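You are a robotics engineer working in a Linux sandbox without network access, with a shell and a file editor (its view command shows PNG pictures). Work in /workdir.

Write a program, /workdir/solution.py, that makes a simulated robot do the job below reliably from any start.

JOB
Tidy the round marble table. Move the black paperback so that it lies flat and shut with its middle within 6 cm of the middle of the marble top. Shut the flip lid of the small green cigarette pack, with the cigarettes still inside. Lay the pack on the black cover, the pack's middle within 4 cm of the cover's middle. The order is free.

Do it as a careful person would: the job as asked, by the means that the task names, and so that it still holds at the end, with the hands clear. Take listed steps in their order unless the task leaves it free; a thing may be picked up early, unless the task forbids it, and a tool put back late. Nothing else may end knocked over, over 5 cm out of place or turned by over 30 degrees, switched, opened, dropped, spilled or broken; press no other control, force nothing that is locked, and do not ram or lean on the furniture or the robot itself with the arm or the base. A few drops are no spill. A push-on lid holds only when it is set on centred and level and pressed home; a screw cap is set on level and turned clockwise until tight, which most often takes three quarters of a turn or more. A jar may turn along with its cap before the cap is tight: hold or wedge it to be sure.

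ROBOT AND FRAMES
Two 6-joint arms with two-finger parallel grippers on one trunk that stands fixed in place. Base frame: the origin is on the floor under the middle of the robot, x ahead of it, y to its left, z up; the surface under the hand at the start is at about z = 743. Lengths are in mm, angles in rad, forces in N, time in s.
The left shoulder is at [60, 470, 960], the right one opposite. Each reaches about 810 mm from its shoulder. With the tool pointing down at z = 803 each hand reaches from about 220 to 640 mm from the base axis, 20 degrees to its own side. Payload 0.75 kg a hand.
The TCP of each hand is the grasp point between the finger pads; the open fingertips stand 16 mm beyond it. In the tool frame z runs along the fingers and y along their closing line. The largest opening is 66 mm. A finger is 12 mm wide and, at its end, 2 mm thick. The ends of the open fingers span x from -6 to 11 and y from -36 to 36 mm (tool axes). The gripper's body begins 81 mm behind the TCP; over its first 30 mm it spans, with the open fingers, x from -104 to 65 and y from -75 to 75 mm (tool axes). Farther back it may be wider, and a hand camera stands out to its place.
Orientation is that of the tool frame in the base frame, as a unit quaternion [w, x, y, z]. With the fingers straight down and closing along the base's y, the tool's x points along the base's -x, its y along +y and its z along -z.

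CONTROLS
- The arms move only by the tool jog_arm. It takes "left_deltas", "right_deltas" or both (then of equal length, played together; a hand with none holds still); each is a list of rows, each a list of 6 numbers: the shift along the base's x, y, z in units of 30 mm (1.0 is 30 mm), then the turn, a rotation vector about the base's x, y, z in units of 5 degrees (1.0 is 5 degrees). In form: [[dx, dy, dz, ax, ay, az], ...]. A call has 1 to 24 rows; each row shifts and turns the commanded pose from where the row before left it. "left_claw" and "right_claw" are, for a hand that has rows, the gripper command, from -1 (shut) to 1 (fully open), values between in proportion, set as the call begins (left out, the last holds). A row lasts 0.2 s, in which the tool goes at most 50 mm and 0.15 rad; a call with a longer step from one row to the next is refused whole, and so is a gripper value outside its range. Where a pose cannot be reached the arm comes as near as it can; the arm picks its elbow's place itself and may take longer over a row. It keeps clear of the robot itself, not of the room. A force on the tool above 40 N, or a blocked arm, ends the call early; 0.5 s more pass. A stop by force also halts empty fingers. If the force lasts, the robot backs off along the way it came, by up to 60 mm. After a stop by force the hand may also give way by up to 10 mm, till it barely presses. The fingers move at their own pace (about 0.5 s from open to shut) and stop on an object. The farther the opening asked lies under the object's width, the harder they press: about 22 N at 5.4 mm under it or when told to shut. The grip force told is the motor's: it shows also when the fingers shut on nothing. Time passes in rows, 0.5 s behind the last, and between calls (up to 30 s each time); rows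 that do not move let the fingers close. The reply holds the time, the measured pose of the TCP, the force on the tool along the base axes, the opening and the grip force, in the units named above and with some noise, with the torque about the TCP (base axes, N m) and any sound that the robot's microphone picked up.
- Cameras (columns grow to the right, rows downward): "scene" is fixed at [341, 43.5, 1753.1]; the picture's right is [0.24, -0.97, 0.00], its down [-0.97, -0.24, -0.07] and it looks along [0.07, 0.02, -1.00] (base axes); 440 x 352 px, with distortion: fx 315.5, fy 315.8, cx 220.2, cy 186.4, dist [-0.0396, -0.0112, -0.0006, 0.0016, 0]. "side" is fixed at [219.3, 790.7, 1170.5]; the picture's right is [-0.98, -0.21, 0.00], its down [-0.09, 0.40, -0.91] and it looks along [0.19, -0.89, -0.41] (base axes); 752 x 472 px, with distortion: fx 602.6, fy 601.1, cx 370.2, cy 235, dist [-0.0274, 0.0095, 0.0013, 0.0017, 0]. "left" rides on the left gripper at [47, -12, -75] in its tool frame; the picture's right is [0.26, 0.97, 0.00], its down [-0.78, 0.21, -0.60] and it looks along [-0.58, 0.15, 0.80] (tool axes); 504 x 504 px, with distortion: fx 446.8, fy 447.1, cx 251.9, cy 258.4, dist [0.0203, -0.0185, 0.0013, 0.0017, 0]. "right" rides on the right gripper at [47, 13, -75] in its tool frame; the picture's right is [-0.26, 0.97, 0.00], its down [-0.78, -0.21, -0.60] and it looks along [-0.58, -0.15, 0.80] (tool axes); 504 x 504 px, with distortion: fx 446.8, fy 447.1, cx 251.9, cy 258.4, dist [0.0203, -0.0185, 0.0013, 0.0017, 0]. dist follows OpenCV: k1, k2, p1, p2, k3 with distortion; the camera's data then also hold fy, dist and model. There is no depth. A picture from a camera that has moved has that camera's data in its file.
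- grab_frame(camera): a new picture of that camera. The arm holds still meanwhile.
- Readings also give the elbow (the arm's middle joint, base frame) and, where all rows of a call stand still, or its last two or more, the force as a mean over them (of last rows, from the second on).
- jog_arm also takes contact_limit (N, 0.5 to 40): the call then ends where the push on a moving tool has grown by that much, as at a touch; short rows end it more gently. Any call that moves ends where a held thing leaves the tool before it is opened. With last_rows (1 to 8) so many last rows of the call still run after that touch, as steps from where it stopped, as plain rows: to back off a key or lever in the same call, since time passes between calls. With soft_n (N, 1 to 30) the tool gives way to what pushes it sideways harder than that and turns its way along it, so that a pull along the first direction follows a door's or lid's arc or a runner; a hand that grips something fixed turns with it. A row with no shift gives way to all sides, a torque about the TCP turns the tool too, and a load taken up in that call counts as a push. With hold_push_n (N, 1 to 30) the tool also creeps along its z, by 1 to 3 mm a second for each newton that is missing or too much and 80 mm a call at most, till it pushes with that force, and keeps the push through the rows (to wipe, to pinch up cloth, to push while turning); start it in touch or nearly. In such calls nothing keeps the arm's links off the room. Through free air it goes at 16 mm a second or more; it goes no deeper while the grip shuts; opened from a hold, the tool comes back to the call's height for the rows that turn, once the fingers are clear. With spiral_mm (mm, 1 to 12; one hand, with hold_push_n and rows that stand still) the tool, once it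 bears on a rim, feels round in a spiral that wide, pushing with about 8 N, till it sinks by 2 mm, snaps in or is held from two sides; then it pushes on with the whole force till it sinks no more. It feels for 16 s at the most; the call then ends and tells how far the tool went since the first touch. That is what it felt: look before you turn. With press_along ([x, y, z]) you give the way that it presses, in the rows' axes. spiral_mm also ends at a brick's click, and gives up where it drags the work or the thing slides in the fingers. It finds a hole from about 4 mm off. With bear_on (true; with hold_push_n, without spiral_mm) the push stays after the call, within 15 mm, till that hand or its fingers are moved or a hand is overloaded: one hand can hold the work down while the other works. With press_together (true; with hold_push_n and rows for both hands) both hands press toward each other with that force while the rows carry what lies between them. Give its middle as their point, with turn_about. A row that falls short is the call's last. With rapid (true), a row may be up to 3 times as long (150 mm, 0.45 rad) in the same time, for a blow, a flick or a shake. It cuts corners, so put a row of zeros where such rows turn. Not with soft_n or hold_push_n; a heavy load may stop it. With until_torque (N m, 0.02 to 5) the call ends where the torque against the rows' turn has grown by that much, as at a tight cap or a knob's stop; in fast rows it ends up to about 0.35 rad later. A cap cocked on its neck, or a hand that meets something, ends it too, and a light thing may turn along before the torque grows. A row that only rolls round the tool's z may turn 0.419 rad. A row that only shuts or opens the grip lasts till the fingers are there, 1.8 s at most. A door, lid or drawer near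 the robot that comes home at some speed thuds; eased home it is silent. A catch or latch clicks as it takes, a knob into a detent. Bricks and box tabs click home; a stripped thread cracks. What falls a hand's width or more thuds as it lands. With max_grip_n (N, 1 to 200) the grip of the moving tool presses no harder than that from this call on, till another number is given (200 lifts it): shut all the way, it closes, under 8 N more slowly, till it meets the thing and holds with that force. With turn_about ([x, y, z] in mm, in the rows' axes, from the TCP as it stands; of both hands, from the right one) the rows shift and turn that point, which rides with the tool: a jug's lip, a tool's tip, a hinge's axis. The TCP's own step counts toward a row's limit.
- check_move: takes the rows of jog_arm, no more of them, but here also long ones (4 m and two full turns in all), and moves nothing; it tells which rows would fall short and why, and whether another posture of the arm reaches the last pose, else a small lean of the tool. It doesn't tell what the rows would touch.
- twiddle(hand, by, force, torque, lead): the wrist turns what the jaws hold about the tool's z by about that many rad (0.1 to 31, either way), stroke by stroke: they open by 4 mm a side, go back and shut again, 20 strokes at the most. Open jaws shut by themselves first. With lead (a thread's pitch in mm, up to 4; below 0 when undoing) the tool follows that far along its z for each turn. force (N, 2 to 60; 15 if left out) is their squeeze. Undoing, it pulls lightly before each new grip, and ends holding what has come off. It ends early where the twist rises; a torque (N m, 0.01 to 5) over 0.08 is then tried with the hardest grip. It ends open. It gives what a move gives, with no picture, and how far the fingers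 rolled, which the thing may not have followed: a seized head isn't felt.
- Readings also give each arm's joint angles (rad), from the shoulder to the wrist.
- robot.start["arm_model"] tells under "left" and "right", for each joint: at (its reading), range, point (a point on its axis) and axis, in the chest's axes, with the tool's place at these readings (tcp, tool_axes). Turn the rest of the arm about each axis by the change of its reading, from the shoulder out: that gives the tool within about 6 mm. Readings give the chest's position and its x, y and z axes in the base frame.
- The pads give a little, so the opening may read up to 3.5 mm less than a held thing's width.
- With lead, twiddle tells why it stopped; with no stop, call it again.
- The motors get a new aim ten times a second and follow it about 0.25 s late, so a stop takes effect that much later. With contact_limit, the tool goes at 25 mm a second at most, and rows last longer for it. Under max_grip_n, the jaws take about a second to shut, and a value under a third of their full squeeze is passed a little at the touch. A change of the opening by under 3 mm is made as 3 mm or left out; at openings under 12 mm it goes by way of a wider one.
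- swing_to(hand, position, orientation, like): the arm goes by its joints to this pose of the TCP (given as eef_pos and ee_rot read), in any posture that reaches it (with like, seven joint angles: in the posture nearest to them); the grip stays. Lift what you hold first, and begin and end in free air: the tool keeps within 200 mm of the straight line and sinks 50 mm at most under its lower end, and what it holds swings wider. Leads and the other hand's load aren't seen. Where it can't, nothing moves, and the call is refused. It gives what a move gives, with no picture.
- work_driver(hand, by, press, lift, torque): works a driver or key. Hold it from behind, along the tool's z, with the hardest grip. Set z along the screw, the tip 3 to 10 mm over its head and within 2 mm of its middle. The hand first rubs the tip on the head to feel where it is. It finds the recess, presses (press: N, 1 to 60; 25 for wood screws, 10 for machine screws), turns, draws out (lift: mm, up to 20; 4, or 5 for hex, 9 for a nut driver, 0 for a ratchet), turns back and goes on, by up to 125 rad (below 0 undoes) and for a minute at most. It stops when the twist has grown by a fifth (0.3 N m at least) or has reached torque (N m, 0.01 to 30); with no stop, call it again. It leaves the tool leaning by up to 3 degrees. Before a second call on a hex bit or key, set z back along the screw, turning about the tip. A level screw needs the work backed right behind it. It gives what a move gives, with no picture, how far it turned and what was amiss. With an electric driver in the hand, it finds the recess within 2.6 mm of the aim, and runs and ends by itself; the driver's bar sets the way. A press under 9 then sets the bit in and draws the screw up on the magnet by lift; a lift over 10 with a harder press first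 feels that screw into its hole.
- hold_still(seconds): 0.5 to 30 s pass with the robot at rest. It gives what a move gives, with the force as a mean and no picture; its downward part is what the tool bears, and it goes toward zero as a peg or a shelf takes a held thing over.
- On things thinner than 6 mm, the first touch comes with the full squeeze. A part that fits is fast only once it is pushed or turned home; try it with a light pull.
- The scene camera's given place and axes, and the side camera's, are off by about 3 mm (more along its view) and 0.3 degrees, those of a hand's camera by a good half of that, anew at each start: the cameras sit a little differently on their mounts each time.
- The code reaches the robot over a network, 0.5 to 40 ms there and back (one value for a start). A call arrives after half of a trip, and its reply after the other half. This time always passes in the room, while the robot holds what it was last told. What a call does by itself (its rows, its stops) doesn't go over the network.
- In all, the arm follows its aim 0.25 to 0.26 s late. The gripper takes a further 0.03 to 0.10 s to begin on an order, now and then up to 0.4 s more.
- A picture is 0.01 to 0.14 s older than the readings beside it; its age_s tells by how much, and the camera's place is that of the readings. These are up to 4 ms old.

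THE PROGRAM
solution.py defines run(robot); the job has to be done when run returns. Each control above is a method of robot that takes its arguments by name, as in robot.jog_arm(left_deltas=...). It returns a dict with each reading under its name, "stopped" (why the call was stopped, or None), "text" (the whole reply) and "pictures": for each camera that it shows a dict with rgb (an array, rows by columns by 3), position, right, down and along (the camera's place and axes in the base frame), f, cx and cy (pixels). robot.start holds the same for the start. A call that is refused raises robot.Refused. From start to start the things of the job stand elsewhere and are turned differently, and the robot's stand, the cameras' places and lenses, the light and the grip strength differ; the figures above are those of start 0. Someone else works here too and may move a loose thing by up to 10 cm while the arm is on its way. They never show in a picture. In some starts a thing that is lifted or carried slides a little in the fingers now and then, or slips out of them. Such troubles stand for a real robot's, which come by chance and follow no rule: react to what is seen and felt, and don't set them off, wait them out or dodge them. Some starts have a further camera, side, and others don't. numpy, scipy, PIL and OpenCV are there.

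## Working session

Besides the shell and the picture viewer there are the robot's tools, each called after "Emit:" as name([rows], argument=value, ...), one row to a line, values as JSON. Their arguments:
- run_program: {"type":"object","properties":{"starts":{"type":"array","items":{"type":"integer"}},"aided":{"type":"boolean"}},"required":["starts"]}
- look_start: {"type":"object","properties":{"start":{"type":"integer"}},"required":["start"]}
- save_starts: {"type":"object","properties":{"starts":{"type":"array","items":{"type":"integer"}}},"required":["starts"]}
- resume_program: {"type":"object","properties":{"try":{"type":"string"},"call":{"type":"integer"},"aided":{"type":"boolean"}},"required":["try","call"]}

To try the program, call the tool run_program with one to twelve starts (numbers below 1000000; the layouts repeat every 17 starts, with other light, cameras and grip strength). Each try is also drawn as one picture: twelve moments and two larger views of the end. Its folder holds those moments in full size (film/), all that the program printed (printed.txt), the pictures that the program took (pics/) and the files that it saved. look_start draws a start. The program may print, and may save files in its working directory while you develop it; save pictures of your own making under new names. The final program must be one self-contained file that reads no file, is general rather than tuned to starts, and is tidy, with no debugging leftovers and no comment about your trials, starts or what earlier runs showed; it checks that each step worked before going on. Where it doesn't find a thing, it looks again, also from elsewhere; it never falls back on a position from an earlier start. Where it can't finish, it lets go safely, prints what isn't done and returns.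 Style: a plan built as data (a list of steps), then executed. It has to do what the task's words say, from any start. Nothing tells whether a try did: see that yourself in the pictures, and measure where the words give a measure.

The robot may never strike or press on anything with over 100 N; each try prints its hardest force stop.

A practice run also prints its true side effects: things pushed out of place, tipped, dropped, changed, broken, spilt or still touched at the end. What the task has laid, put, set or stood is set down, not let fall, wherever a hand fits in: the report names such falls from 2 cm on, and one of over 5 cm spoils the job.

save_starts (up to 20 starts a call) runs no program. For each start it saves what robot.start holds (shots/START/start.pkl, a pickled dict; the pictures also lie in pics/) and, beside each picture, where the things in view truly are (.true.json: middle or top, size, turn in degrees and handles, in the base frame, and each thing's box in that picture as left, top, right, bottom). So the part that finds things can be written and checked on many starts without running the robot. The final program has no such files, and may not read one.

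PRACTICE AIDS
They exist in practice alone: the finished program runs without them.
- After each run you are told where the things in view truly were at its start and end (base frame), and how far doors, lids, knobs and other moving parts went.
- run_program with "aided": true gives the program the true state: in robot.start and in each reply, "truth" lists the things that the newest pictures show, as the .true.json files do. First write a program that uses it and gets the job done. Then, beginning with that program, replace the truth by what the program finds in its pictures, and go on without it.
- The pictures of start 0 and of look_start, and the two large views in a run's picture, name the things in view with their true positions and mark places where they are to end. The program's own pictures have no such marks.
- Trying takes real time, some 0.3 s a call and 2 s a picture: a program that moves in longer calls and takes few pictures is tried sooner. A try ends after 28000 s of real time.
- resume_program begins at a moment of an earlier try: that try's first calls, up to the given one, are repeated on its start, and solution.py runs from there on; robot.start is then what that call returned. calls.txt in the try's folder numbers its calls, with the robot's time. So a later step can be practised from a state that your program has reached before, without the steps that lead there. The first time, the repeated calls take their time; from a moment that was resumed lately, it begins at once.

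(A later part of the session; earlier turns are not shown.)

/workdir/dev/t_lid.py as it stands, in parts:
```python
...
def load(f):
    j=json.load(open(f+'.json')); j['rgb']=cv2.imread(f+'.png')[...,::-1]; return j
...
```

```bash
cd /workdir && cat src/b_vision.py
```

```text
# ---------------------------------------------------------------- pictures

def blur(image, sigma):
    return cv2.GaussianBlur(np.asarray(image, np.float32), (0, 0), max(sigma, 0.3))


class View:
    """A picture with its camera, and a mask of the pixels that nothing known hides."""

    def __init__(self, picture, fixed):
        self.fixed = fixed
        self.rgb = np.asarray(picture["rgb"], np.float32)
        self.clear = np.ones(self.rgb.shape[:2], np.float32)
        axes = np.array([picture["right"], picture["down"], picture["along"]], float)
        self.pose = Pose(np.asarray(picture["position"], float), Rotation.from_matrix(axes.T).as_matrix())
        self.focal = np.array([picture["f"], picture.get("fy", picture["f"])], float)
        self.middle = np.array([picture["cx"], picture["cy"]], float)
        self.dist = np.r_[np.asarray(picture.get("dist", []), float), np.zeros(5)][:5]

    def project(self, points):
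        """Pixels of points, and whether they lie before the lens."""
        q = self.pose.local(points)
        depth = np.maximum(q[..., 2], 1.0)
        x, y = q[..., 0] / depth, q[..., 1] / depth
        k1, k2, p1, p2, k3 = self.dist
        r2 = np.minimum(x * x + y * y, 1.5)
        k = 1 + r2 * (k1 + r2 * (k2 + r2 * k3))
        bent = np.stack([x * k + 2 * p1 * x * y + p2 * (r2 + 2 * x * x),
                         y * k + 2 * p2 * x * y + p1 * (r2 + 2 * y * y)], -1)
        return (bent * self.focal + self.middle).astype(np.float32), (r2 < 1.5) & (depth > 1.0)

    def sample(self, points, image):
        return cv2.remap(image, self.project(points)[0], None, cv2.INTER_LINEAR, borderMode=cv2.BORDER_REPLICATE)

    def sees(self, points):
        pixels, ahead = self.project(points)
        return (cv2.remap(self.clear, pixels, None, cv2.INTER_LINEAR) > 0.99) & ahead

    def hide(self, points):
        """Mask the convex body with these corners."""
        pixels, ahead = self.project(points)
        if ahead.sum() >= 3:
            cv2.fillConvexPoly(self.clear, cv2.convexHull(np.round(pixels[ahead]).astype(np.int32)), 0.0)

    def pixel_size(self, point):
        return float(np.linalg.norm(point - self.pose.p) / self.focal[0])

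    def slid_to(self, point, z):
        """The point at height z that the camera sees in the same direction."""
        ray = point - self.pose.p
        return self.pose.p + ray * (z - self.pose.p[2]) / ray[2]


class Pattern:
    """A flat printed face: bounds, ground colour and marks. Grain is the size of its fine detail."""

    def __init__(self, bounds, grain, ground, marks, brightness=1.0):
        self.bounds, self.grain = bounds, grain
        self.middle = np.array([np.mean(bounds[:2]), np.mean(bounds[2:]), 0.0])
        self.mix = np.float32([np.multiply([0.45, 0.4, 0.15], brightness), [0.5, 0.5, -1.0], [1.0, -1.0, 0.0]])
        self.step = grain / 4
        points = grid(*bounds, self.step)
        paint = np.zeros(points.shape, np.float32) + np.float32(ground)
        for colour, covers in marks:
            paint[covers(points[..., 0], points[..., 1])] = colour
        self.paint = self.channels(paint)

    def channels(self, rgb):
        return rgb @ self.mix.T

    def contains(self, points):
        x0, x1, y0, y1 = self.bounds
        return (points[..., 0] > x0) & (points[..., 0] < x1) & (points[..., 1] > y0) & (points[..., 1] < y1)

    def drawn(self, points, sigma):
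        at = (points[..., :2] - [self.bounds[0], self.bounds[2]]) / self.step - 0.5
        return cv2.remap(blur(self.paint, sigma / self.step), at.astype(np.float32), None, cv2.INTER_LINEAR,
                         borderMode=cv2.BORDER_REPLICATE)


def bar(x0, x1, y0, y1):
    return lambda x, y: (x > x0) & (x < x1) & (y > y0) & (y < y1)


def disc(cx, cy, radius):
    return lambda x, y: np.hypot(x - cx, y - cy) < radius


def chevron(apex):
    return lambda x, y: (np.abs(x - apex + 0.482 * np.abs(y)) < 0.9) & (np.abs(y) < 16.6)


GREEN, GOLD, LETTERED = (30, 48, 36), (125, 105, 52), (112, 112, 105)
PACK_FRONT = Pattern((0.6, 58.8, -22.2, 22.2), 1.0, GREEN, [
    ((22, 26, 22), bar(1.9, 32.3, -20.5, 20.5)),
    ((170, 168, 158), bar(3.3, 30.9, -19.15, 19.15)),
    (LETTERED, bar(22.3, 25.3, -12.4, 12.4)),
    (LETTERED, bar(15.6, 18.6, -16.2, 16.2)),
    (LETTERED, bar(8.8, 11.8, -7.8, 7.8)),
    ((78, 86, 66), bar(36.9, 39.9, -12.3, 12.3)),
    (GOLD, chevron(56.3)), (GOLD, chevron(53.1)), (GOLD, chevron(49.9))])
LID_FRONT = Pattern((58.0, 87.4, -21.0, 21.0), 1.0, GREEN, [
    (GOLD, bar(60.8, 62.0, -23, 23)),
    ((85, 92, 72), bar(72.2, 76.8, -17.5, 17.5)),
    (GOLD, bar(85.8, 87.6, -23, 23))])
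BOOK_COVER = Pattern((-88.0, 88.0, -134.0, 134.0), 3.0, (120, 108, 84), [
    ((45, 46, 48), bar(-70, 70, -116, 116)),
    ((165, 132, 62), disc(-43.7, 68.0, 9.0)),
    ((85, 118, 106), disc(-13.0, 40.0, 9.0)),
    ((175, 152, 88), disc(17.0, 54.7, 9.0)),
    ((118, 135, 75), disc(45.0, 24.0, 9.0)),
    ((100, 92, 66), bar(-50, 39, -56, -42)),
    ((104, 95, 67), bar(-50, 53, -75, -61))], brightness=0.5)


def contrast(image, weight, fine, wide, floor=None):
    """Local contrast, evened out so that shadows and glare matter little."""
    def mean(values, sigma):
        total = blur(values * weight[..., None], sigma).reshape(values.shape)
        return total / (blur(weight, sigma)[..., None] + 1e-4)

    detail = mean(image, fine) - mean(image, wide)
    power = mean((detail * detail).sum(-1, keepdims=True), wide)
    if floor is None:
        floor = 0.3 * np.average(power[..., 0], weights=weight + 1e-9) + 1.0
    return weight[..., None] * detail / np.sqrt(power + floor)


class Comparison:
    """A pattern and a picture, brought to the same coarseness for poses near the given one."""

    def __init__(self, view, pattern, pose, coarse):
        self.view, self.step = view, pattern.grain * coarse
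        self.pixel = view.pixel_size(pose.at(pattern.middle))
        self.points = grid(*pattern.bounds, self.step)
        self.weight = view.sees(pose.at(self.points)).astype(np.float32)
        self.sigmas = 0.6 + 0.6 * coarse, 7.0 / coarse
        self.image = blur(pattern.channels(view.rgb), 0.4 * self.step / self.pixel)
        drawn = pattern.drawn(self.points, np.hypot(0.4 * self.step, 0.8 * self.pixel))
        self.wanted = contrast(drawn, self.weight, *self.sigmas).ravel()

    def seen(self, pose):
        return contrast(self.view.sample(pose.at(self.points), self.image), self.weight, *self.sigmas).ravel()

    def match(self, pose):
        seen = self.seen(pose)
        return float(seen @ self.wanted / (np.linalg.norm(seen) * np.linalg.norm(self.wanted) + 1e-9))


def fit(view, pattern, start, height_doubt, tilt_doubt, least_seen):
    """The pose near start at which the pattern fits the picture best, and the match there (1 at best)."""
    arm = 30.0 * pattern.grain
    prior = 1.0 / np.square([100.0, 100.0, height_doubt, arm * tilt_doubt, arm * tilt_doubt, 100.0])
    pose, total = start, np.zeros(6)

    def varied(change):
        return pose.turned(change[3:] / arm, pose.at(pattern.middle)).moved(change[:3])

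    for coarse in (1.5, 1.0, 0.6):
        c = Comparison(view, pattern, pose, coarse)
        if c.weight.mean() < least_seen:
            return start, 0.0
        trust = 0.3 * (c.step / max(pattern.grain, c.pixel)) ** 2
        for _ in range(8):
            slopes = np.stack([c.seen(varied(e)) - c.seen(varied(-e)) for e in np.eye(6) * c.step / 2], 1) / c.step
            error = c.wanted - c.seen(pose)
            weighted = slopes.T * (trust / (1 + (error / 0.6) ** 2))
            change = np.linalg.solve(weighted @ slopes + np.diag(prior), weighted @ error - prior * total)
            change *= min(1.0, 6 * pattern.grain / (np.abs(change).max() + 1e-9))
            pose, total = varied(change), total + change
            if np.abs(change).max() < 0.08 * c.step:
                break
    return pose, c.match(pose)


def candidates(view, pattern, middle, radius, count):
    """Level poses, about the point middle and at its height, at which the pattern roughly fits."""
    step = 2.0 * pattern.grain
    cells = int(np.hypot(*(np.array(pattern.bounds[1::2]) - pattern.middle[:2])) / step) + 1
    span = radius + cells * step
    points = grid(-span, span, -span, span, step) + middle
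    pixel = view.pixel_size(middle)
    seen = view.sees(points).astype(np.float32)
    if not seen.any():
        return []
    top = view.sample(points, blur(pattern.channels(view.rgb), 0.4 * step / pixel))
    top = contrast(top, seen, 0.8, 3.5, (0.06 * np.median(view.rgb)) ** 2 + 1.0)
    power = (top * top).sum(-1)
    patch = grid(*np.tile([-cells - 0.5, cells + 0.5], 2) * step, step)
    yaws = np.radians(np.arange(0, 360, 7.5))
    scores = []
    for yaw in yaws:
        local = patch @ turn(UP * yaw) + pattern.middle
        inside = pattern.contains(local).astype(np.float32)
        wanted = contrast(pattern.drawn(local, np.hypot(0.4 * step, 0.8 * pixel)), inside, 0.8, 3.5)
        energy = cv2.matchTemplate(power, inside, cv2.TM_CCORR) + 0.1 * inside.sum()
        scores.append(cv2.matchTemplate(top, wanted, cv2.TM_CCORR) / np.sqrt(energy) / np.linalg.norm(wanted))
    best, best_yaw = np.max(scores, 0), yaws[np.argmax(scores, 0)]
    points = points[cells:-cells, cells:-cells]
    best[np.linalg.norm(points - middle, axis=-1) > radius] = -1
    found = []
    for _ in range(count):
        at = np.unravel_index(np.argmax(best), best.shape)
        pose = Pose.flat(points[at], best_yaw[at])
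        found.append(pose.moved(-pose.R @ pattern.middle))
        best[np.linalg.norm(points - points[at], axis=-1) < 6 * step] = -1
    return found


def locate(view, pattern, guess, middle, radius, needed, **doubts):
    """The pattern's pose: near the guess if it is there, else anywhere within radius of middle, or None."""
    best, best_match = fit(view, pattern, guess, **doubts) if guess else (None, 0.0)
    if best_match < needed + 0.05:
        for start in candidates(view, pattern, middle, radius, 4):
            pose, match = fit(view, pattern, start, **doubts)
            if match > best_match:
                best, best_match = pose, match
            if best_match >= needed + 0.05:
                break
    LOG.append(best_match)  # DEV
    return best if best_match >= needed else None


def find_table(view):
    """The middle of the marble top, from the red-brown ring of its rim, or None."""
    rgb = blur(view.rgb, 0.8)
    redness = np.clip((rgb[..., 0] - rgb[..., 1]) / (rgb.sum(-1) + 15), 0, 0.15).astype(np.float32)
    middle, score = np.array([550.0, 0.0, TABLE_Z]), 0.0
    ring_radius, half_width = (MARBLE_RADIUS + RIM_RADIUS) / 2, (RIM_RADIUS - MARBLE_RADIUS) / 2
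    for reach, step in ((400, 8.0), (16, 2.0)):
        cells = int((RIM_RADIUS + 2 * half_width) / step)
        span = reach + cells * step
        points = grid(-span, span, -span, span, step) + middle
        seen = view.sees(points)
        top = (view.sample(points, redness) - 0.03) * seen
        patch = grid(*np.tile([-cells - 0.5, cells + 0.5], 2) * step, step)
        off = np.abs(np.linalg.norm(patch, axis=-1) - ring_radius) / half_width
        ring = np.where(off < 2, np.cos(off * np.pi / 2), 0).astype(np.float32)
        scores = cv2.matchTemplate(top.astype(np.float32), ring, cv2.TM_CCORR) / ring[ring > 0].sum()
        at = np.unravel_index(np.argmax(scores), scores.shape)
        middle, score = points[cells:-cells, cells:-cells][at], scores[at]
    LOG.append(score)  # DEV
    return middle if score > 0.015 else None


def find_clutter(view, points, seen):
    """Which of the points of a grid on the marble are covered by some sizeable thing."""
    top = np.log(view.sample(points, blur(view.rgb, 1.0)) + 8)
    top -= np.median(top[seen], 0)
    yellow, red = top[..., :2].mean(-1) - top[..., 2], top[..., 0] - top[..., 1]
    odd = seen & ((yellow < -0.085) | (yellow > 0.4) | (np.abs(red) > 0.15) | (top.mean(-1) < -1.0))
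    odd = cv2.morphologyEx(odd.astype(np.uint8), cv2.MORPH_CLOSE, np.ones((3, 3), np.uint8))
    cores = cv2.erode(odd, cv2.getStructuringElement(cv2.MORPH_ELLIPSE, (9, 9)))
    labels = cv2.connectedComponents(cv2.morphologyEx(odd, cv2.MORPH_OPEN, np.ones((3, 3), np.uint8)))[1]
    return np.isin(labels, labels[cores > 0]) & (labels > 0)


def lid_angle(view, pack):
    """How far the lid stands open, by where its print shows. None if the picture cannot tell."""
    shut = Comparison(view, LID_FRONT, pack, 0.6)
    if shut.weight.mean() < 0.6:
        return None
    angles = np.radians(np.arange(-4.0, 40.0, 1.0))
    matches = [shut.match(pack.turned(pack.R[:, 1] * a, pack.at(PACK_HINGE))) for a in angles]
    LOG.append(max(matches))  # DEV
    return float(angles[np.argmax(matches)]) if max(matches) > 0.6 else np.pi / 2
```

```bash
cd /workdir && cat dev/base.py dev/kin.py dev/hand.py
```

```text
import json, pickle
import numpy as np
import cv2
from scipy.spatial.transform import Rotation as Rot
np.set_printoptions(precision=1, suppress=True, linewidth=200)

def unit(v):
    v=np.asarray(v,float); return v/np.linalg.norm(v)
def tool_rot(yaw, lean=0.0):
    """fingers down, leaning toward the heading yaw (deg); camera on the side behind"""
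    base=np.diag([-1.,1,-1])
    return Rot.from_euler('z',yaw,degrees=True).as_matrix()@Rot.from_euler('y',-lean,degrees=True).as_matrix()@base
class Bot:
    def __init__(s,robot):
        s.r=robot; s.last=robot.start; s.truth={}; s.note(robot.start); s.log=[]
    def note(s,rep):
        for t in rep.get('truth',[]) if isinstance(rep.get('truth',[]),list) else rep['truth']['things']:
            s.truth[t['name']]=t
        if 'left_eef_pos' in rep: s.last=rep
        return rep
    def pose(s,h):
        q=s.last[h+'_ee_rot']
        return np.array(s.last[h+'_eef_pos'],float), Rot.from_quat([q[1],q[2],q[3],q[0]]).as_matrix()
    def show(s,h,tag=''):
        p,R=s.pose(h); l=s.last
        print(f"{tag:14s} t={l['clock']:.1f} p={p} z={np.round(R[:,2]*100)} F={l[h+'_force']} w={l[h+'_width']} g={l[h+'_finger_force']} stop={l['stopped']} pics={list(l.get('pictures',{}))}")
    def jog(s,h,d,rv=(0,0,0),n=None,claw=None,step=30.,still=0,**kw):
        d=np.asarray(d,float); rv=np.asarray(rv,float)
        if n is None: n=int(max(1,np.ceil(np.linalg.norm(d)/step),np.ceil(np.linalg.norm(rv)/0.12)))
        row=list(d/n/30)+list(np.degrees(rv)/n/5)
        rows=[[float(x) for x in row]]*n+[[0.]*6]*still
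        while rows:
            a={h+'_deltas':rows[:24]}; rows=rows[24:]
            if claw is not None: a[h+'_claw']=claw
            rep=s.note(s.r.jog_arm(**a,**kw))
            if rep['stopped']: break
        return rep
    def goto(s,h,p,R=None,tries=1,**kw):
        for _ in range(tries):
            p0,R0=s.pose(h)
            rv=Rot.from_matrix(R@R0.T).as_rotvec() if R is not None else np.zeros(3)
            rep=s.jog(h,np.asarray(p,float)-p0,rv,**kw)
        return rep
    def grab(s,cam,tag=''):
        rep=s.note(s.r.grab_frame(camera=cam))
        pic=rep['pictures'][cam]
        s.log.append(dict(tag=tag,cam=cam,pic=pic,truth=dict(s.truth),read={k:v for k,v in s.last.items() if k not in('pictures','text','truth','arm_model')}))
        return pic
    def save(s):
        pickle.dump(s.log,open('log.pkl','wb'))
    def tr(s,tag=''):
        T=s.truth
        k=T.get('cigarette pack',{}); l=T.get('cigarette pack lid',{}); b=T.get('black paperback book',{})
        print(f"  TRUTH {tag} pack {k.get('centre')} yaw {k.get('yaw')} tilt {k.get('tilt')} lid {l.get('now')} book {b.get('centre')} yaw {b.get('yaw')} tilt {b.get('tilt')} cover {T.get('cover of the black paperback book',{}).get('now')}")
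class Chain:
    """Kinematics of one arm, from the model that the robot gives."""
    def __init__(self, start, side):
        m = start["arm_model"][side]
        self.used = [i for i, a in enumerate(m["axis"]) if np.linalg.norm(a) > 0.5]
        chest = np.asarray(start["chest position"], float)
        self.at = np.array(m["at"], float)[self.used]
        self.range = np.array(m["range"], float)[self.used]
        self.points = np.array(m["point"], float)[self.used] + chest
        self.axes = np.array([unit(m["axis"][i]) for i in self.used])
        self.tcp = np.array(m["tcp"], float) + chest
        self.tool = Rot.from_matrix(np.array(m["tool_axes"], float).T).as_matrix()
    def forward(self, q):
        R, t = np.eye(3), np.zeros(3)
        axes, points = [], []
        for turn, axis, point in zip(Rot.from_rotvec(self.axes * (q - self.at)[:, None]).as_matrix(), self.axes, self.points):
            axes.append(R @ axis); points.append(R @ point + t)
            R, t = R @ turn, t + R @ (point - turn @ point)
        p = R @ self.tcp + t
        J = np.vstack([np.cross(axes, p - np.array(points)).T, np.array(axes).T])
        return p, R @ self.tool, J
    def inverse(self, p, R, q):
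        scale = np.array([1, 1, 1, 200, 200, 200.0])
        for _ in range(40):
            p0, R0, J = self.forward(q)
            e = np.r_[p - p0, Rot.from_matrix(R @ R0.T).as_rotvec()] * scale
            if np.abs(e).max() < 0.02: return q
            J = J * scale[:, None]
            dq = np.linalg.solve(J.T @ J + 4 * np.eye(6), J.T @ e)
            q = q + dq * min(1, 0.4 / np.abs(dq).max())
        return None
def turn_between(R0, R1):
    return Rot.from_matrix(R1 @ R0.T).as_rotvec()

def turned(rv):
    return Rot.from_rotvec(rv).as_matrix()

class Hand:
    """One arm. The command leads each joint by its friction, so that the tool goes where it is sent."""
    BAND = np.array([0.007, 0.044, 0.018, 0.007, 0.010, 0.006])
    def __init__(self, bot, side):
        self.bot, self.side = bot, side
        self.chain = Chain(bot.r.start, side)
        self.aim = self.chain.forward(self.joints)[:2]
        self.aim_q = self.joints
        self.centre = np.zeros(6)
        self.band = self.BAND.copy()
        self.way = np.zeros(6)
    @property
    def joints(self):
        return np.array(self.bot.last[self.side + "_joint angles"], float)[self.chain.used]
    @property
    def pose(self):
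        return self.bot.pose(self.side)
    def send(self, aims, claw=None, **kw):
        rows = []
        p0, R0 = self.aim
        for p, R in aims:
            d, rv = p - p0, turn_between(R0, R)
            n = int(max(np.linalg.norm(d) / 48, np.linalg.norm(rv) / 0.145)) + 1
            rows += [[float(v) for v in np.r_[d / 30, np.degrees(rv) / 5] / n]] * n
            p0, R0 = p, R
        self.aim = p0, R0
        while rows:
            a = {self.side + "_deltas": rows[:24]}; rows = rows[24:]
            if claw is not None: a[self.side + "_claw"] = claw
            rep = self.bot.note(self.bot.r.jog_arm(**a, **kw))
            if rep["stopped"]:
                print("STOPPED", rep["stopped"])
                self.aim = self.chain.forward(self.joints)[:2]; self.centre[:] = 0
                break
        return rep
    def glide(self, poses, speed=100.0, free=True, sink=0.0, claw=None, **kw):
        """Go along straight lines through poses; sink puts the command that much lower, to press."""
        q0 = q = self.joints
        p0, R0 = self.pose
        pm, Rm, _ = self.chain.forward(q)
        dp, dR = pm - p0, Rm @ R0.T
        path = []
        for p1, R1 in poses:
            rv = turn_between(R0, R1)
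            n = int(max(np.linalg.norm(p1 - p0) / (0.2 * speed), np.linalg.norm(rv) / min(0.12, 0.0015 * speed))) + 1
            for t in np.arange(1, n + 1) / n:
                q = self.chain.inverse(p0 + t * (p1 - p0) + dp, dR @ turned(t * rv) @ R0, q)
                if q is None: raise RuntimeError("out of reach")
                path.append(q)
            p0, R0 = p1, R1
        aims, ref, way = [], q0.copy(), self.way.copy()
        for i, q in enumerate(path):
            ahead = path[min(i + 1, len(path) - 1)] - ref
            moving = np.abs(ahead) > 0.0015
            way = np.where(moving, np.sign(ahead), way)
            lead = self.centre + way * self.band / 2
            if i == 0:
                aims.append(self.chain.forward(q0 + lead)[:2])
            ref = np.where(moving, q, ref)
            aims.append(self.chain.forward(q + lead)[:2])
        aims = [(p - [0, 0, sink], R) for p, R in aims]
        rep = self.send(aims, claw, **kw)
        if free and not rep["stopped"]:
            short = path[-1] - self.joints
            went = (self.joints - q0) * way > 0.002
            switched = went & (way * self.way < 0)
            self.band = np.clip(self.band + switched * way * short * 0.5, 0.5 * self.BAND, 1.6 * self.BAND)
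            self.centre = lead + short - way * self.band / 2
        self.way = way
        return rep
    def place(self, p, R, tol=1.5, tries=3, **kw):
        for _ in range(tries):
            self.glide([(p, R)], **kw)
            p0, R0 = self.pose
            if VERBOSE: print("     place err", p0 - p, np.degrees(turn_between(R, R0)), 'band', self.band*1000)
            if np.linalg.norm(p0 - p) < tol and np.linalg.norm(turn_between(R0, R)) < 0.012: break
    def grip(self, claw, rows=3, **kw):
        return self.send([self.aim] * rows, claw, **kw)
VERBOSE = True
```

```bash
cd /workdir && cat dev/e4.py; echo ------------; cat dev/e5.py; echo -----------; cat dev/t_v.py; cat dev/summ.py
```

```text
VERBOSE=False
def look_pack(b,h,R,p,tag=''):
    v=View(b.grab(h,tag))
    R,p,m=fit_face(v,R,p)
    if m<.85:
        C=pack_candidates(v,p+R@[30,0,0],50,(p+R@[30,0,0])[2])
        R,p,m=max([fit_face(v,R,p) for R,p,s in C[:3]],key=lambda r:r[2])
    print(' pack seen',tag,p+R@[38,0,-10.5],Rot.from_matrix(R).as_euler('ZYX',degrees=True),round(m,2)); b.tr()
    return R,p
def run(robot):
    b=Bot(robot); L=Hand(b,'left'); Rr=Hand(b,'right'); h='left'
    Rr.place(np.array([300,-420,1000.]),tool_rot(0),tries=1,speed=200)
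    b.grab('scene')
    c=np.array(b.truth['black paperback book']['centre'],float); c[2]=764+18
    g=np.array(b.truth['round marble top']['top'],float)+[-18,10,0]; g[2]=c[2]
    R=tool_rot(-45,30)
    L.place(c+[0,0,50],R,speed=150,claw=-0.8)
    L.place(c+[0,0,20],R,speed=60); b.show(h,'above')
    L.glide([(c,R)],speed=30,free=False,sink=0); b.show(h,'down')
    for s in (6,12,18):
        L.send([(L.aim[0]-[0,0,6],L.aim[1])]); b.show(h,'press')
    b.grab('side'); b.tr()
    for k in range(1,5):
        L.glide([(c+(g-c)*k/4,R)],speed=50,free=False,sink=18); b.show(h,f'drag{k}'); b.tr()
    b.grab('side')
    L.glide([(L.pose[0]+[0,0,80],R)],speed=60); b.show(h,'up'); b.tr()
    t=b.truth['cigarette pack']
    Rk=flat_pose(np.radians(t['yaw']+90),np.radians(9)); pk=np.array(t['centre'])-Rk@[38,0,-10.5]
    G=tool_rot(180,26); g=np.array([40,0,3.])
    for up in (70,40):
        L.place(pk+Rk@(g-G[:,2]*up),Rk@G,speed=150,claw=1)
        Rk,pk=look_pack(b,h,Rk,pk)
    L.place(pk+Rk@g,Rk@G,speed=40)
    b.grab('side')
    L.grip(-1,rows=6,max_grip_n=12); b.show(h,'grip'); b.tr()
    p,R=L.pose
    u=unit(np.r_[Rk[:2,0],0]); side=np.cross([0,0,1],u); foot=pk+Rk@[0,0,-21]
    def at(pitch,back,down):
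        T=turned(side*np.radians(pitch))
        return foot+T@(p-foot)-u*back-np.array([0,0,down]),T@R
    for k,(pi,ba,dn) in enumerate([(1,6,1),(4,12,1),(7,17,1),(9,20,2),(10,21,4)]):
        L.glide([at(pi,ba,dn)],speed=20,free=False); b.show(h,f'roll{k}'); b.tr()
        b.grab('side')
    p2,R2=L.pose
    L.grip(1); b.show(h,'open'); b.tr()
    L.glide([(p2-60*R2[:,2],R2)],speed=40); b.show(h,'up')
    b.grab('side'); b.grab(h); b.tr()
    L.place(p2+[-50,50,90],tool_rot(-45,0)); b.grab(h)
    L.place(p2+[0,0,90],tool_rot(-45,0)); b.grab(h)
    L.place(np.array([300,420,1000.]),tool_rot(0),tries=1,speed=200); b.grab('scene')
    b.save()
------------
VERBOSE=False
def run(robot):
    b=Bot(robot); L=Hand(b,'left'); Rr=Hand(b,'right'); h='left'
    Rr.place(np.array([300,-420,1000.]),tool_rot(0),tries=1,speed=200)
    b.grab('scene')
    c=np.array(b.truth['black paperback book']['centre'],float)
    a=flat_pose(np.radians(-46))
    d=a@[212,-66,0]; R=tool_rot(-46,25)
    tip=np.array([2.5,0,16])
    s=c+a@[-70-25,20,0]; s[2]=743+10
    s=s-R@tip
    L.place(s+[0,0,60],R,speed=150,claw=1); b.grab('scene'); b.grab('left')
    L.place(s,R,speed=40); b.show(h,'down'); b.grab('side'); b.grab('left')
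    s=s+a@[20,0,0]
    for k in range(0,5):
        p=s+d*k/4
        L.glide([(p,R)],speed=40); b.show(h,f'push{k}'); print(L.pose[0]-p); b.tr()
        b.grab('scene'); b.grab('left')
    b.grab('side')
    L.glide([(L.pose[0]-50*R[:,2],R)],speed=60); b.show(h,'up'); b.tr()
    p=np.array([480,20,743+10.])+(c-[451,223,748])*[1,1,0]-R@tip-a@[30,0,0]
    L.place(p+[0,0,60],R,speed=100); L.place(p+[0,0,15],R,speed=40)
    L.glide([(p-[0,0,14],R)],speed=20,free=False); print('touch',(L.pose[0]+L.pose[1]@tip)[2]-743); 
    L.send([(L.aim[0]-[0,0,4],L.aim[1])]); print('touch',(L.pose[0]+L.pose[1]@tip)[2]-743); b.show(h,'touch')
    L.glide([(p+[0,0,80],R)],speed=60)
    L.place(np.array([300,420,1000.]),tool_rot(0),tries=1,speed=200); b.grab('scene')
    b.save()
-----------
LOG=[]
exec(open('src/a_head.py').read()); exec(open('src/b_vision.py').read())
import sys,time,pickle,json; sys.path.insert(0,'dev')
from summ import things
from mont import mont
np.set_printoptions(precision=1, suppress=True, linewidth=200)
BD=dict(height_doubt=.3,tilt_doubt=.003,least_seen=.3); PD=dict(height_doubt=3,tilt_doubt=.1,least_seen=.6)
ims=[]
for s in range(17):
  d=pickle.load(open(f'shots/{s}/start.pkl','rb')); T=things(s)
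  for cam in sys.argv[1:]:
    v=View(d['pictures'][cam],True); t0=time.time()
    c=find_table(v); o=f"{s} {cam} table {LOG[-1]:.3f} {None if c is None else (c-T['round marble top']['top'])[:2]}"
    c=np.array(T['round marble top']['top'])
    r=[fit(v,BOOK_COVER,P,**BD) for P in candidates(v,BOOK_COVER,c+21*UP,330,4)]
    P=max(r,key=lambda x:x[1])[0]; o+=f" book {[round(x[1],2) for x in r]} {(P.p-T['black paperback book']['centre'])[:2]} {np.degrees(P.yaw):.0f}"
    t1=time.time()
    r=[fit(v,PACK_FRONT,P,**PD) for P in candidates(v,PACK_FRONT,c+26*UP,340,4)]
    P=max(r,key=lambda x:x[1])[0]; o+=f" pack {[round(x[1],2) for x in r]} {(P.at([38,0,-10.5])-T['cigarette pack']['centre'])} {np.degrees(P.yaw):.0f}"
    print(o,'%.1f %.1f'%(t1-t0,time.time()-t1))
    pts=grid(-320,320,-320,320,5)+c; seen=v.sees(pts)&(np.linalg.norm(pts-c,axis=-1)<305)
    cl=find_clutter(v,pts,seen); im=v.sample(pts,v.rgb)[...,::-1].astype(np.uint8).copy()
    im=cv2.resize(im,None,fx=2,fy=2); cs=cv2.findContours(cv2.resize(cl.astype(np.uint8),None,fx=2,fy=2),cv2.RETR_LIST,cv2.CHAIN_APPROX_NONE)[0]; cv2.drawContours(im,cs,-1,(0,0,255),1); ims.append(im)
cv2.imwrite('view/a.png',mont(ims,6))
import json,glob,pickle,sys
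import numpy as np
def things(s):
    T={}
    for f in sorted(glob.glob(f'shots/{s}/pics/*.true.json')):
        for t in json.load(open(f))['things']:
            T.setdefault(t['name'],t)
    return T
if __name__=='__main__':
  for s in sys.argv[1:] or range(17):
    T=things(s); d=pickle.load(open(f'shots/{s}/start.pkl','rb'))
    print('==',s,list(d['pictures']),'L',d['left_eef_pos'],'R',d['right_eef_pos'],'scene',d['pictures']['scene']['position'],d['pictures']['scene']['f'],d['pictures']['scene']['rgb'].shape, d['chest position'])
    for n,t in T.items():
        if n.startswith('front half'): continue
        print('   ',n,{k:v for k,v in t.items() if k in('centre','top','size','yaw','tilt','foot_top_z','now','pivot')})
```

View /workdir/view/a.png

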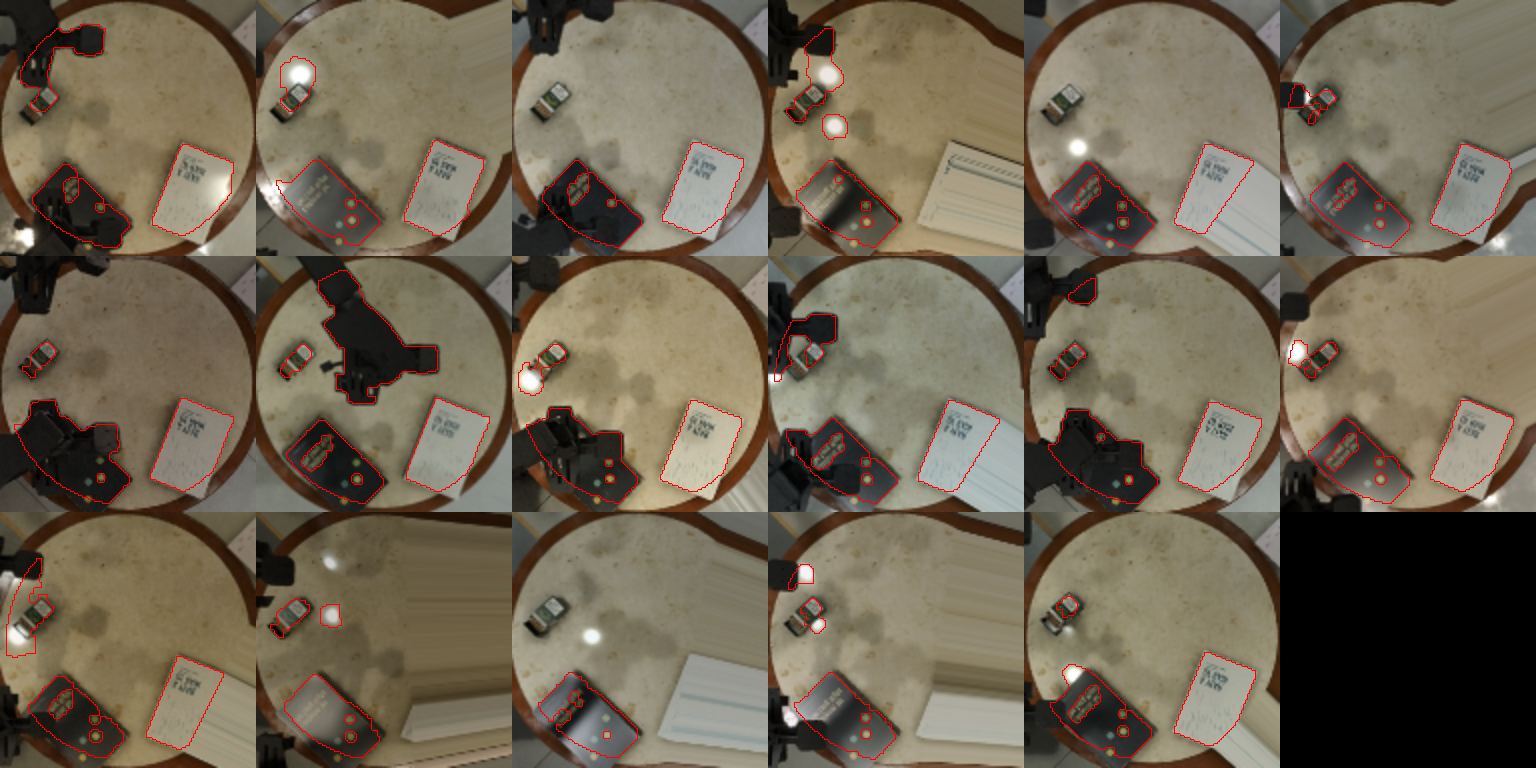

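View /workdir/start0/pics/000_side.png

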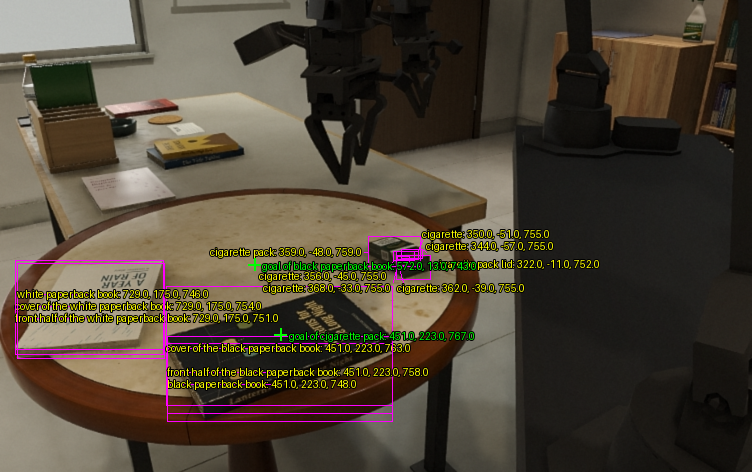

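```bash
cd /workdir && python3 dev/summ.py 0 && cat dev/mont.py dev/showlog.py && python3 -c "
import pickle
d=pickle.load(open('shots/0/start.pkl','rb'))
print(d.keys()); print(d['arm_model']['left']); print({k:v for k,v in d['pictures']['left'].items() if k!='rgb'})
"; nproc
```

```text
== 0 ['scene', 'right', 'left', 'side'] L [367.5, 199.8, 982.3] R [334.8, -115.0, 978.3] scene [ 341.    43.5 1753.1] 315.5 (352, 440, 3) [-0.2, 0.1, 960.0]
    black paperback book {'centre': [451.0, 223.0, 748.0], 'size': [140.0, 232.0, 10.0], 'yaw': -46.0, 'tilt': 0, 'foot_top_z': [743.0, 753.0]}
    round marble top {'top': [572.0, 13.0, 743.0], 'size': [490.0, 490.0], 'yaw': 45.0}
    cigarette pack lid {'centre': [322.0, -11.0, 752.0], 'pivot': [332.0, -21.0, 755.0], 'now': 98.9}
    cigarette pack {'centre': [359.0, -48.0, 759.0], 'size': [46.0, 76.0, 21.0], 'yaw': 45.0, 'tilt': 9, 'foot_top_z': [743.0, 776.0]}
    cigarette {'centre': [344.0, -57.0, 755.0], 'size': [7.0, 83.0, 8.0], 'yaw': 45.0, 'tilt': 9, 'foot_top_z': [744.0, 765.0]}
    cover of the black paperback book {'centre': [451.0, 223.0, 763.0], 'pivot': [402.0, 273.0, 764.0], 'now': -0.0}
    cover of the white paperback book {'centre': [729.0, 175.0, 754.0], 'pivot': [663.0, 149.0, 755.0], 'now': -0.0}
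    white paperback book {'centre': [729.0, 175.0, 746.0], 'size': [142.0, 218.0, 6.0], 'yaw': 22.0, 'tilt': 0, 'foot_top_z': [743.0, 749.0]}
import cv2,sys,numpy as np
def mont(ims,cols,size=None,labels=None):
    if size is None: size=(max(i.shape[1] for i in ims),max(i.shape[0] for i in ims))
    out=[]
    for k,i in enumerate(ims):
        s=min(size[0]/i.shape[1],size[1]/i.shape[0])
        j=cv2.resize(i,None,fx=s,fy=s,interpolation=cv2.INTER_CUBIC if s>1 else cv2.INTER_AREA)
        if j.ndim==2: j=cv2.cvtColor(j,cv2.COLOR_GRAY2BGR)
        c=np.zeros((size[1],size[0],3),np.uint8); c[:j.shape[0],:j.shape[1]]=j[:size[1],:size[0]]
        if labels: cv2.putText(c,str(labels[k]),(4,16),0,0.55,(0,255,255),1,cv2.LINE_AA)
        out.append(c)
    while len(out)%cols: out.append(np.zeros_like(out[0]))
    return np.vstack([np.hstack(out[r:r+cols]) for r in range(0,len(out),cols)])
if __name__=='__main__':
    o=sys.argv[1]; cols=int(sys.argv[2]); w=int(sys.argv[3]); fs=sys.argv[4:]
    ims=[cv2.imread(f) for f in fs]
    h=int(w*ims[0].shape[0]/ims[0].shape[1])
    cv2.imwrite(o,mont(ims,cols,(w,h),[f[-22:] for f in fs]))
exec(open('dev/base.py').read()); exec(open('dev/vis.py').read())
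import sys; sys.path.insert(0,'dev')
from mont import mont
run=sys.argv[1]; size=int(sys.argv[2]) if len(sys.argv)>2 else 300
cams=sys.argv[3].split(',') if len(sys.argv)>3 else None
L=pickle.load(open(run+'/log.pkl','rb')); ims=[];lab=[]
for i,l in enumerate(L):
    if cams and l['cam'] not in cams: continue
    im=l['pic']['rgb'][...,::-1]
    if l['cam']=='side':
        v=View(l['pic']); c=np.array(l['truth']['cigarette pack']['centre'],float); uv=v.project(c[None])[0].astype(int); r=int(85/v.mm_per_px(c))
        im=im[max(0,uv[1]-r-r//3):uv[1]+r-r//3,max(0,uv[0]-r):uv[0]+r]
    ims.append((255*(im/255.)**.7).astype(np.uint8)); lab.append(f"{i} {l['tag']} {l['truth'].get('cigarette pack lid',{}).get('now')}")
cv2.imwrite('view/a.png',mont(ims,1800//size,(size,size),lab))
dict_keys(['stopped', 'text', 'clock', 'left_eef_pos', 'left_ee_rot', 'left_force', 'left_torque', 'left_width', 'left_finger_force', 'left_joint angles', 'left_elbow', 'right_eef_pos', 'right_ee_rot', 'right_force', 'right_torque', 'right_width', 'right_finger_force', 'right_joint angles', 'right_elbow', 'chest position', 'chest axes', 'pictures', 'arm_model'])
{'at': [0.721, 0.19827, 0.0, 1.57516, 0.00017, 1.37794, 0.71855], 'range': [[-3.05433, 3.05433], [-1.81514, 1.22173], [0.0, 0.0], [0.03491, 3.10669], [-3.05433, 3.05433], [-1.8326, 2.19911], [-3.05433, 3.05433]], 'point': [[60.0, 470.0, -48.1], [60.0, 470.0, 0.0], [60.0, 470.0, 0.0], [148.2, 392.4, 282.4], [295.4, 263.1, 242.1], [369.0, 198.5, 222.0], [368.2, 199.1, 117.3]], 'axis': [[0.0, 0.0, -1.0], [0.6601, 0.7511, 0.0], [0.0, 0.0, 0.0], [0.6601, 0.7511, 0.0], [-0.7358, 0.6466, 0.2013], [0.6601, 0.7512, -0.0002], [0.0075, -0.0063, 1.0]], 'slides': [False, False, False, False, False, False, False], 'tcp': [367.6, 199.7, 22.3], 'tool_axes':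 [[-1.0, 0.0016, 0.0067], [0.0017, 1.0, 0.0063], [-0.0067, 0.0063, -1.0]]}
{'position': array([ 320.7,  186.5, 1058.4]), 'right': array([-0.2542,  0.9671,  0.0065]), 'down': array([0.7794, 0.2008, 0.5935]), 'along': array([ 0.5726,  0.156 , -0.8048]), 'f': 446.8, 'cx': 251.9, 'cy': 258.4, 'fy': 447.1, 'dist': array([ 0.0203, -0.0185,  0.0013,  0.0017,  0.    ]), 'model': 'radial', 'age_s': 0.045}
2
```

```bash
cd /workdir && cut -c1-230 runs/006_start13/printed.txt; python3 - <<'E'
import pickle,numpy as np
np.set_printoptions(precision=2,suppress=True,linewidth=200)
for l in pickle.load(open('runs/006_start13/log.pkl','rb')):
    if l['cam']=='scene': print(l['read']['left_joint angles'], l['read']['left_eef_pos'])
E
cut -c1-230 runs/005_start3/printed.txt | tail -32
```

```text
down           t=11.1 p=[397.8 308.4 769.6] z=[ 30. -30. -91.] F=[9.9, -3.0, -8.7] w=66.0 g=0.1 stop=None pics=[]
push0          t=12.5 p=[409.4 292.  768.8] z=[ 29. -31. -90.] F=[-9.6, 4.7, 5.3] w=66.0 g=0.0 stop=None pics=[]
[-0.8 -2.1  0.2]
  TRUTH  pack [359.0, -48.0, 759.0] yaw 45.0 tilt 9 lid 98.9 book [451.0, 223.0, 748.0] yaw -46.0 tilt 0 cover -0.0
push1          t=14.7 p=[433.6 244.2 766.8] z=[ 29. -31. -91.] F=[-11.1, 6.6, 5.8] w=66.0 g=0.0 stop=None pics=[]
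[-1.5 -0.3 -1.8]
  TRUTH  pack [359.0, -48.0, 759.0] yaw 45.0 tilt 9 lid 98.9 book [486.0, 187.0, 748.0] yaw -43.0 tilt 0 cover -0.0
push2          t=16.8 p=[461.1 195.  768.2] z=[ 30. -31. -90.] F=[-12.7, 8.7, 4.9] w=66.0 g=0.1 stop=None pics=[]
[ 1.   0.1 -0.4]
  TRUTH  pack [359.0, -48.0, 759.0] yaw 45.0 tilt 9 lid 98.9 book [520.0, 145.0, 748.0] yaw -41.0 tilt 0 cover -0.0
push3          t=19.0 p=[484.5 146.4 766.7] z=[ 30. -30. -91.] F=[-13.2, 10.3, 4.0] w=66.0 g=0.1 stop=None pics=[]
[-0.5  1.1 -1.9]
  TRUTH  pack [359.0, -48.0, 759.0] yaw 45.0 tilt 9 lid 98.9 book [541.0, 94.0, 748.0] yaw -42.0 tilt 0 cover -0.0
push4          t=21.3 p=[510.5  95.3 766.8] z=[ 30. -30. -91.] F=[-15.7, 14.0, 5.4] w=66.0 g=0.1 stop=None pics=[]
[ 0.5 -0.4 -1.8]
  TRUTH  pack [359.0, -48.0, 759.0] yaw 45.0 tilt 9 lid 98.9 book [565.0, 40.0, 748.0] yaw -42.0 tilt 0 cover -0.0
up             t=23.1 p=[496.4 109.9 807.2] z=[ 29. -30. -91.] F=[13.6, -10.9, -8.5] w=66.0 g=0.0 stop=None pics=[]
  TRUTH  pack [359.0, -48.0, 759.0] yaw 45.0 tilt 9 lid 98.9 book [565.0, 40.0, 748.0] yaw -42.0 tilt 0 cover -0.0
touch 3.8918807638174258
touch 3.7047814576692417
touch          t=33.2 p=[455.9  43.1 762.2] z=[ 30. -32. -90.] F=[-16.9, 18.7, 19.1] w=66.0 g=0.1 stop=None pics=[]
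[0.531, 0.365, 0.0, 1.417, 0.002, 1.372, 0.527] [451.1, 240.7, 956.5]
[0.349, 0.159, 0.0, 2.307, 0.616, 0.323, -1.004] [397.0, 307.9, 832.3]
[0.38, 0.398, 0.0, 2.25, 1.114, 0.201, -1.499] [409.4, 292.0, 768.8]
[0.48, 0.478, 0.0, 2.084, 0.721, 0.211, -1.007] [433.6, 244.2, 766.8]
[0.56, 0.571, 0.0, 1.881, 0.38, 0.276, -0.578] [461.1, 195.0, 768.2]
[0.627, 0.679, 0.0, 1.66, 0.178, 0.379, -0.325] [484.5, 146.4, 766.7]
[0.679, 0.812, 0.0, 1.382, 0.087, 0.517, -0.187] [510.5, 95.3, 766.8]
[0.206, -0.37, 0.0, 2.108, -0.01, 1.379, 0.208] [303.1, 421.3, 1011.4]
  TRUTH  pack [359.0, -48.0, 759.0] yaw 45.0 tilt 9 lid 98.9 book [455.0, 214.0, 748.0] yaw -46.0 tilt 0 cover -0.0
grip           t=33.8 p=[363.5 -41.5 774.9] z=[ 20. -19. -96.] F=[-10.3, 17.9, 2.9] w=45.1 g=9.7 stop=None pics=[]
  TRUTH  pack [359.0, -50.0, 759.0] yaw 45.0 tilt 9 lid 81.3 book [455.0, 214.0, 748.0] yaw -46.0 tilt 0 cover -0.0
roll0          t=34.9 p=[367.4 -46.  773.5] z=[ 21. -20. -96.] F=[-10.3, 17.1, 5.9] w=45.1 g=9.9 stop=None pics=[]
  TRUTH  pack [363.0, -54.0, 758.0] yaw 45.0 tilt 7 lid 56.8 book [455.0, 214.0, 748.0] yaw -46.0 tilt 0 cover -0.0
roll1          t=36.1 p=[368.2 -47.9 769.2] z=[ 24. -23. -94.] F=[12.8, -21.1, -5.7] w=45.1 g=9.5 stop=None pics=[]
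  TRUTH  pack [364.0, -57.0, 755.0] yaw 45.0 tilt 2 lid 0.0 book [455.0, 214.0, 748.0] yaw -46.0 tilt 0 cover -0.0
roll2          t=37.5 p=[370.4 -50.1 768.3] z=[ 27. -26. -92.] F=[11.4, -20.3, -6.5] w=45.1 g=9.6 stop=None pics=[]
  TRUTH  pack [367.0, -60.0, 754.0] yaw 45.0 tilt 1 lid -0.0 book [455.0, 214.0, 748.0] yaw -46.0 tilt 0 cover -0.0
roll3          t=38.7 p=[372.9 -52.6 767.4] z=[ 30. -29. -91.] F=[10.2, -18.0, -5.7] w=45.1 g=9.5 stop=None pics=[]
  TRUTH  pack [369.0, -63.0, 754.0] yaw 44.0 tilt 0 lid 0.0 book [455.0, 214.0, 748.0] yaw -46.0 tilt 0 cover -0.0
roll4          t=39.6 p=[373.6 -53.  767.1] z=[ 31. -30. -90.] F=[10.8, -19.7, -6.0] w=45.1 g=9.6 stop=None pics=[]
  TRUTH  pack [370.0, -63.0, 753.0] yaw 44.0 tilt 0 lid -0.0 book [455.0, 214.0, 748.0] yaw -46.0 tilt 0 cover -0.0
open           t=41.4 p=[373.2 -53.3 767.1] z=[ 30. -30. -90.] F=[-2.3, 2.4, -1.4] w=65.9 g=0.0 stop=None pics=[]
  TRUTH  pack [370.0, -63.0, 753.0] yaw 44.0 tilt 0 lid -0.0 book [455.0, 214.0, 748.0] yaw -46.0 tilt 0 cover -0.0
up             t=43.7 p=[355.2 -36.8 820. ] z=[ 31. -30. -90.] F=[10.5, -16.9, -7.0] w=65.9 g=0.1 stop=None pics=[]
  TRUTH  pack [370.0, -63.0, 753.0] yaw 44.0 tilt 0 lid -0.0 book [455.0, 214.0, 748.0] yaw -46.0 tilt 0 cover -0.0
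Traceback (most recent call last):
  File "solution.py", line 356, in run
    L.place(p2+[0,0,90],tool_rot(-45,0)); b.grab(h)
    ~~~~~~~^^^^^^^^^^^^^^^^^^^^^^^^^^^^^
  File "solution.py", line 301, in place
    self.glide([(p, R)], **kw)
    ~~~~~~~~~~^^^^^^^^^^^^^^^^
  File "solution.py", line 276, in glide
    if q is None: raise RuntimeError("out of reach")
                  ^^^^^^^^^^^^^^^^^^^^^^^^^^^^^^^^^^
RuntimeError: out of reach
```

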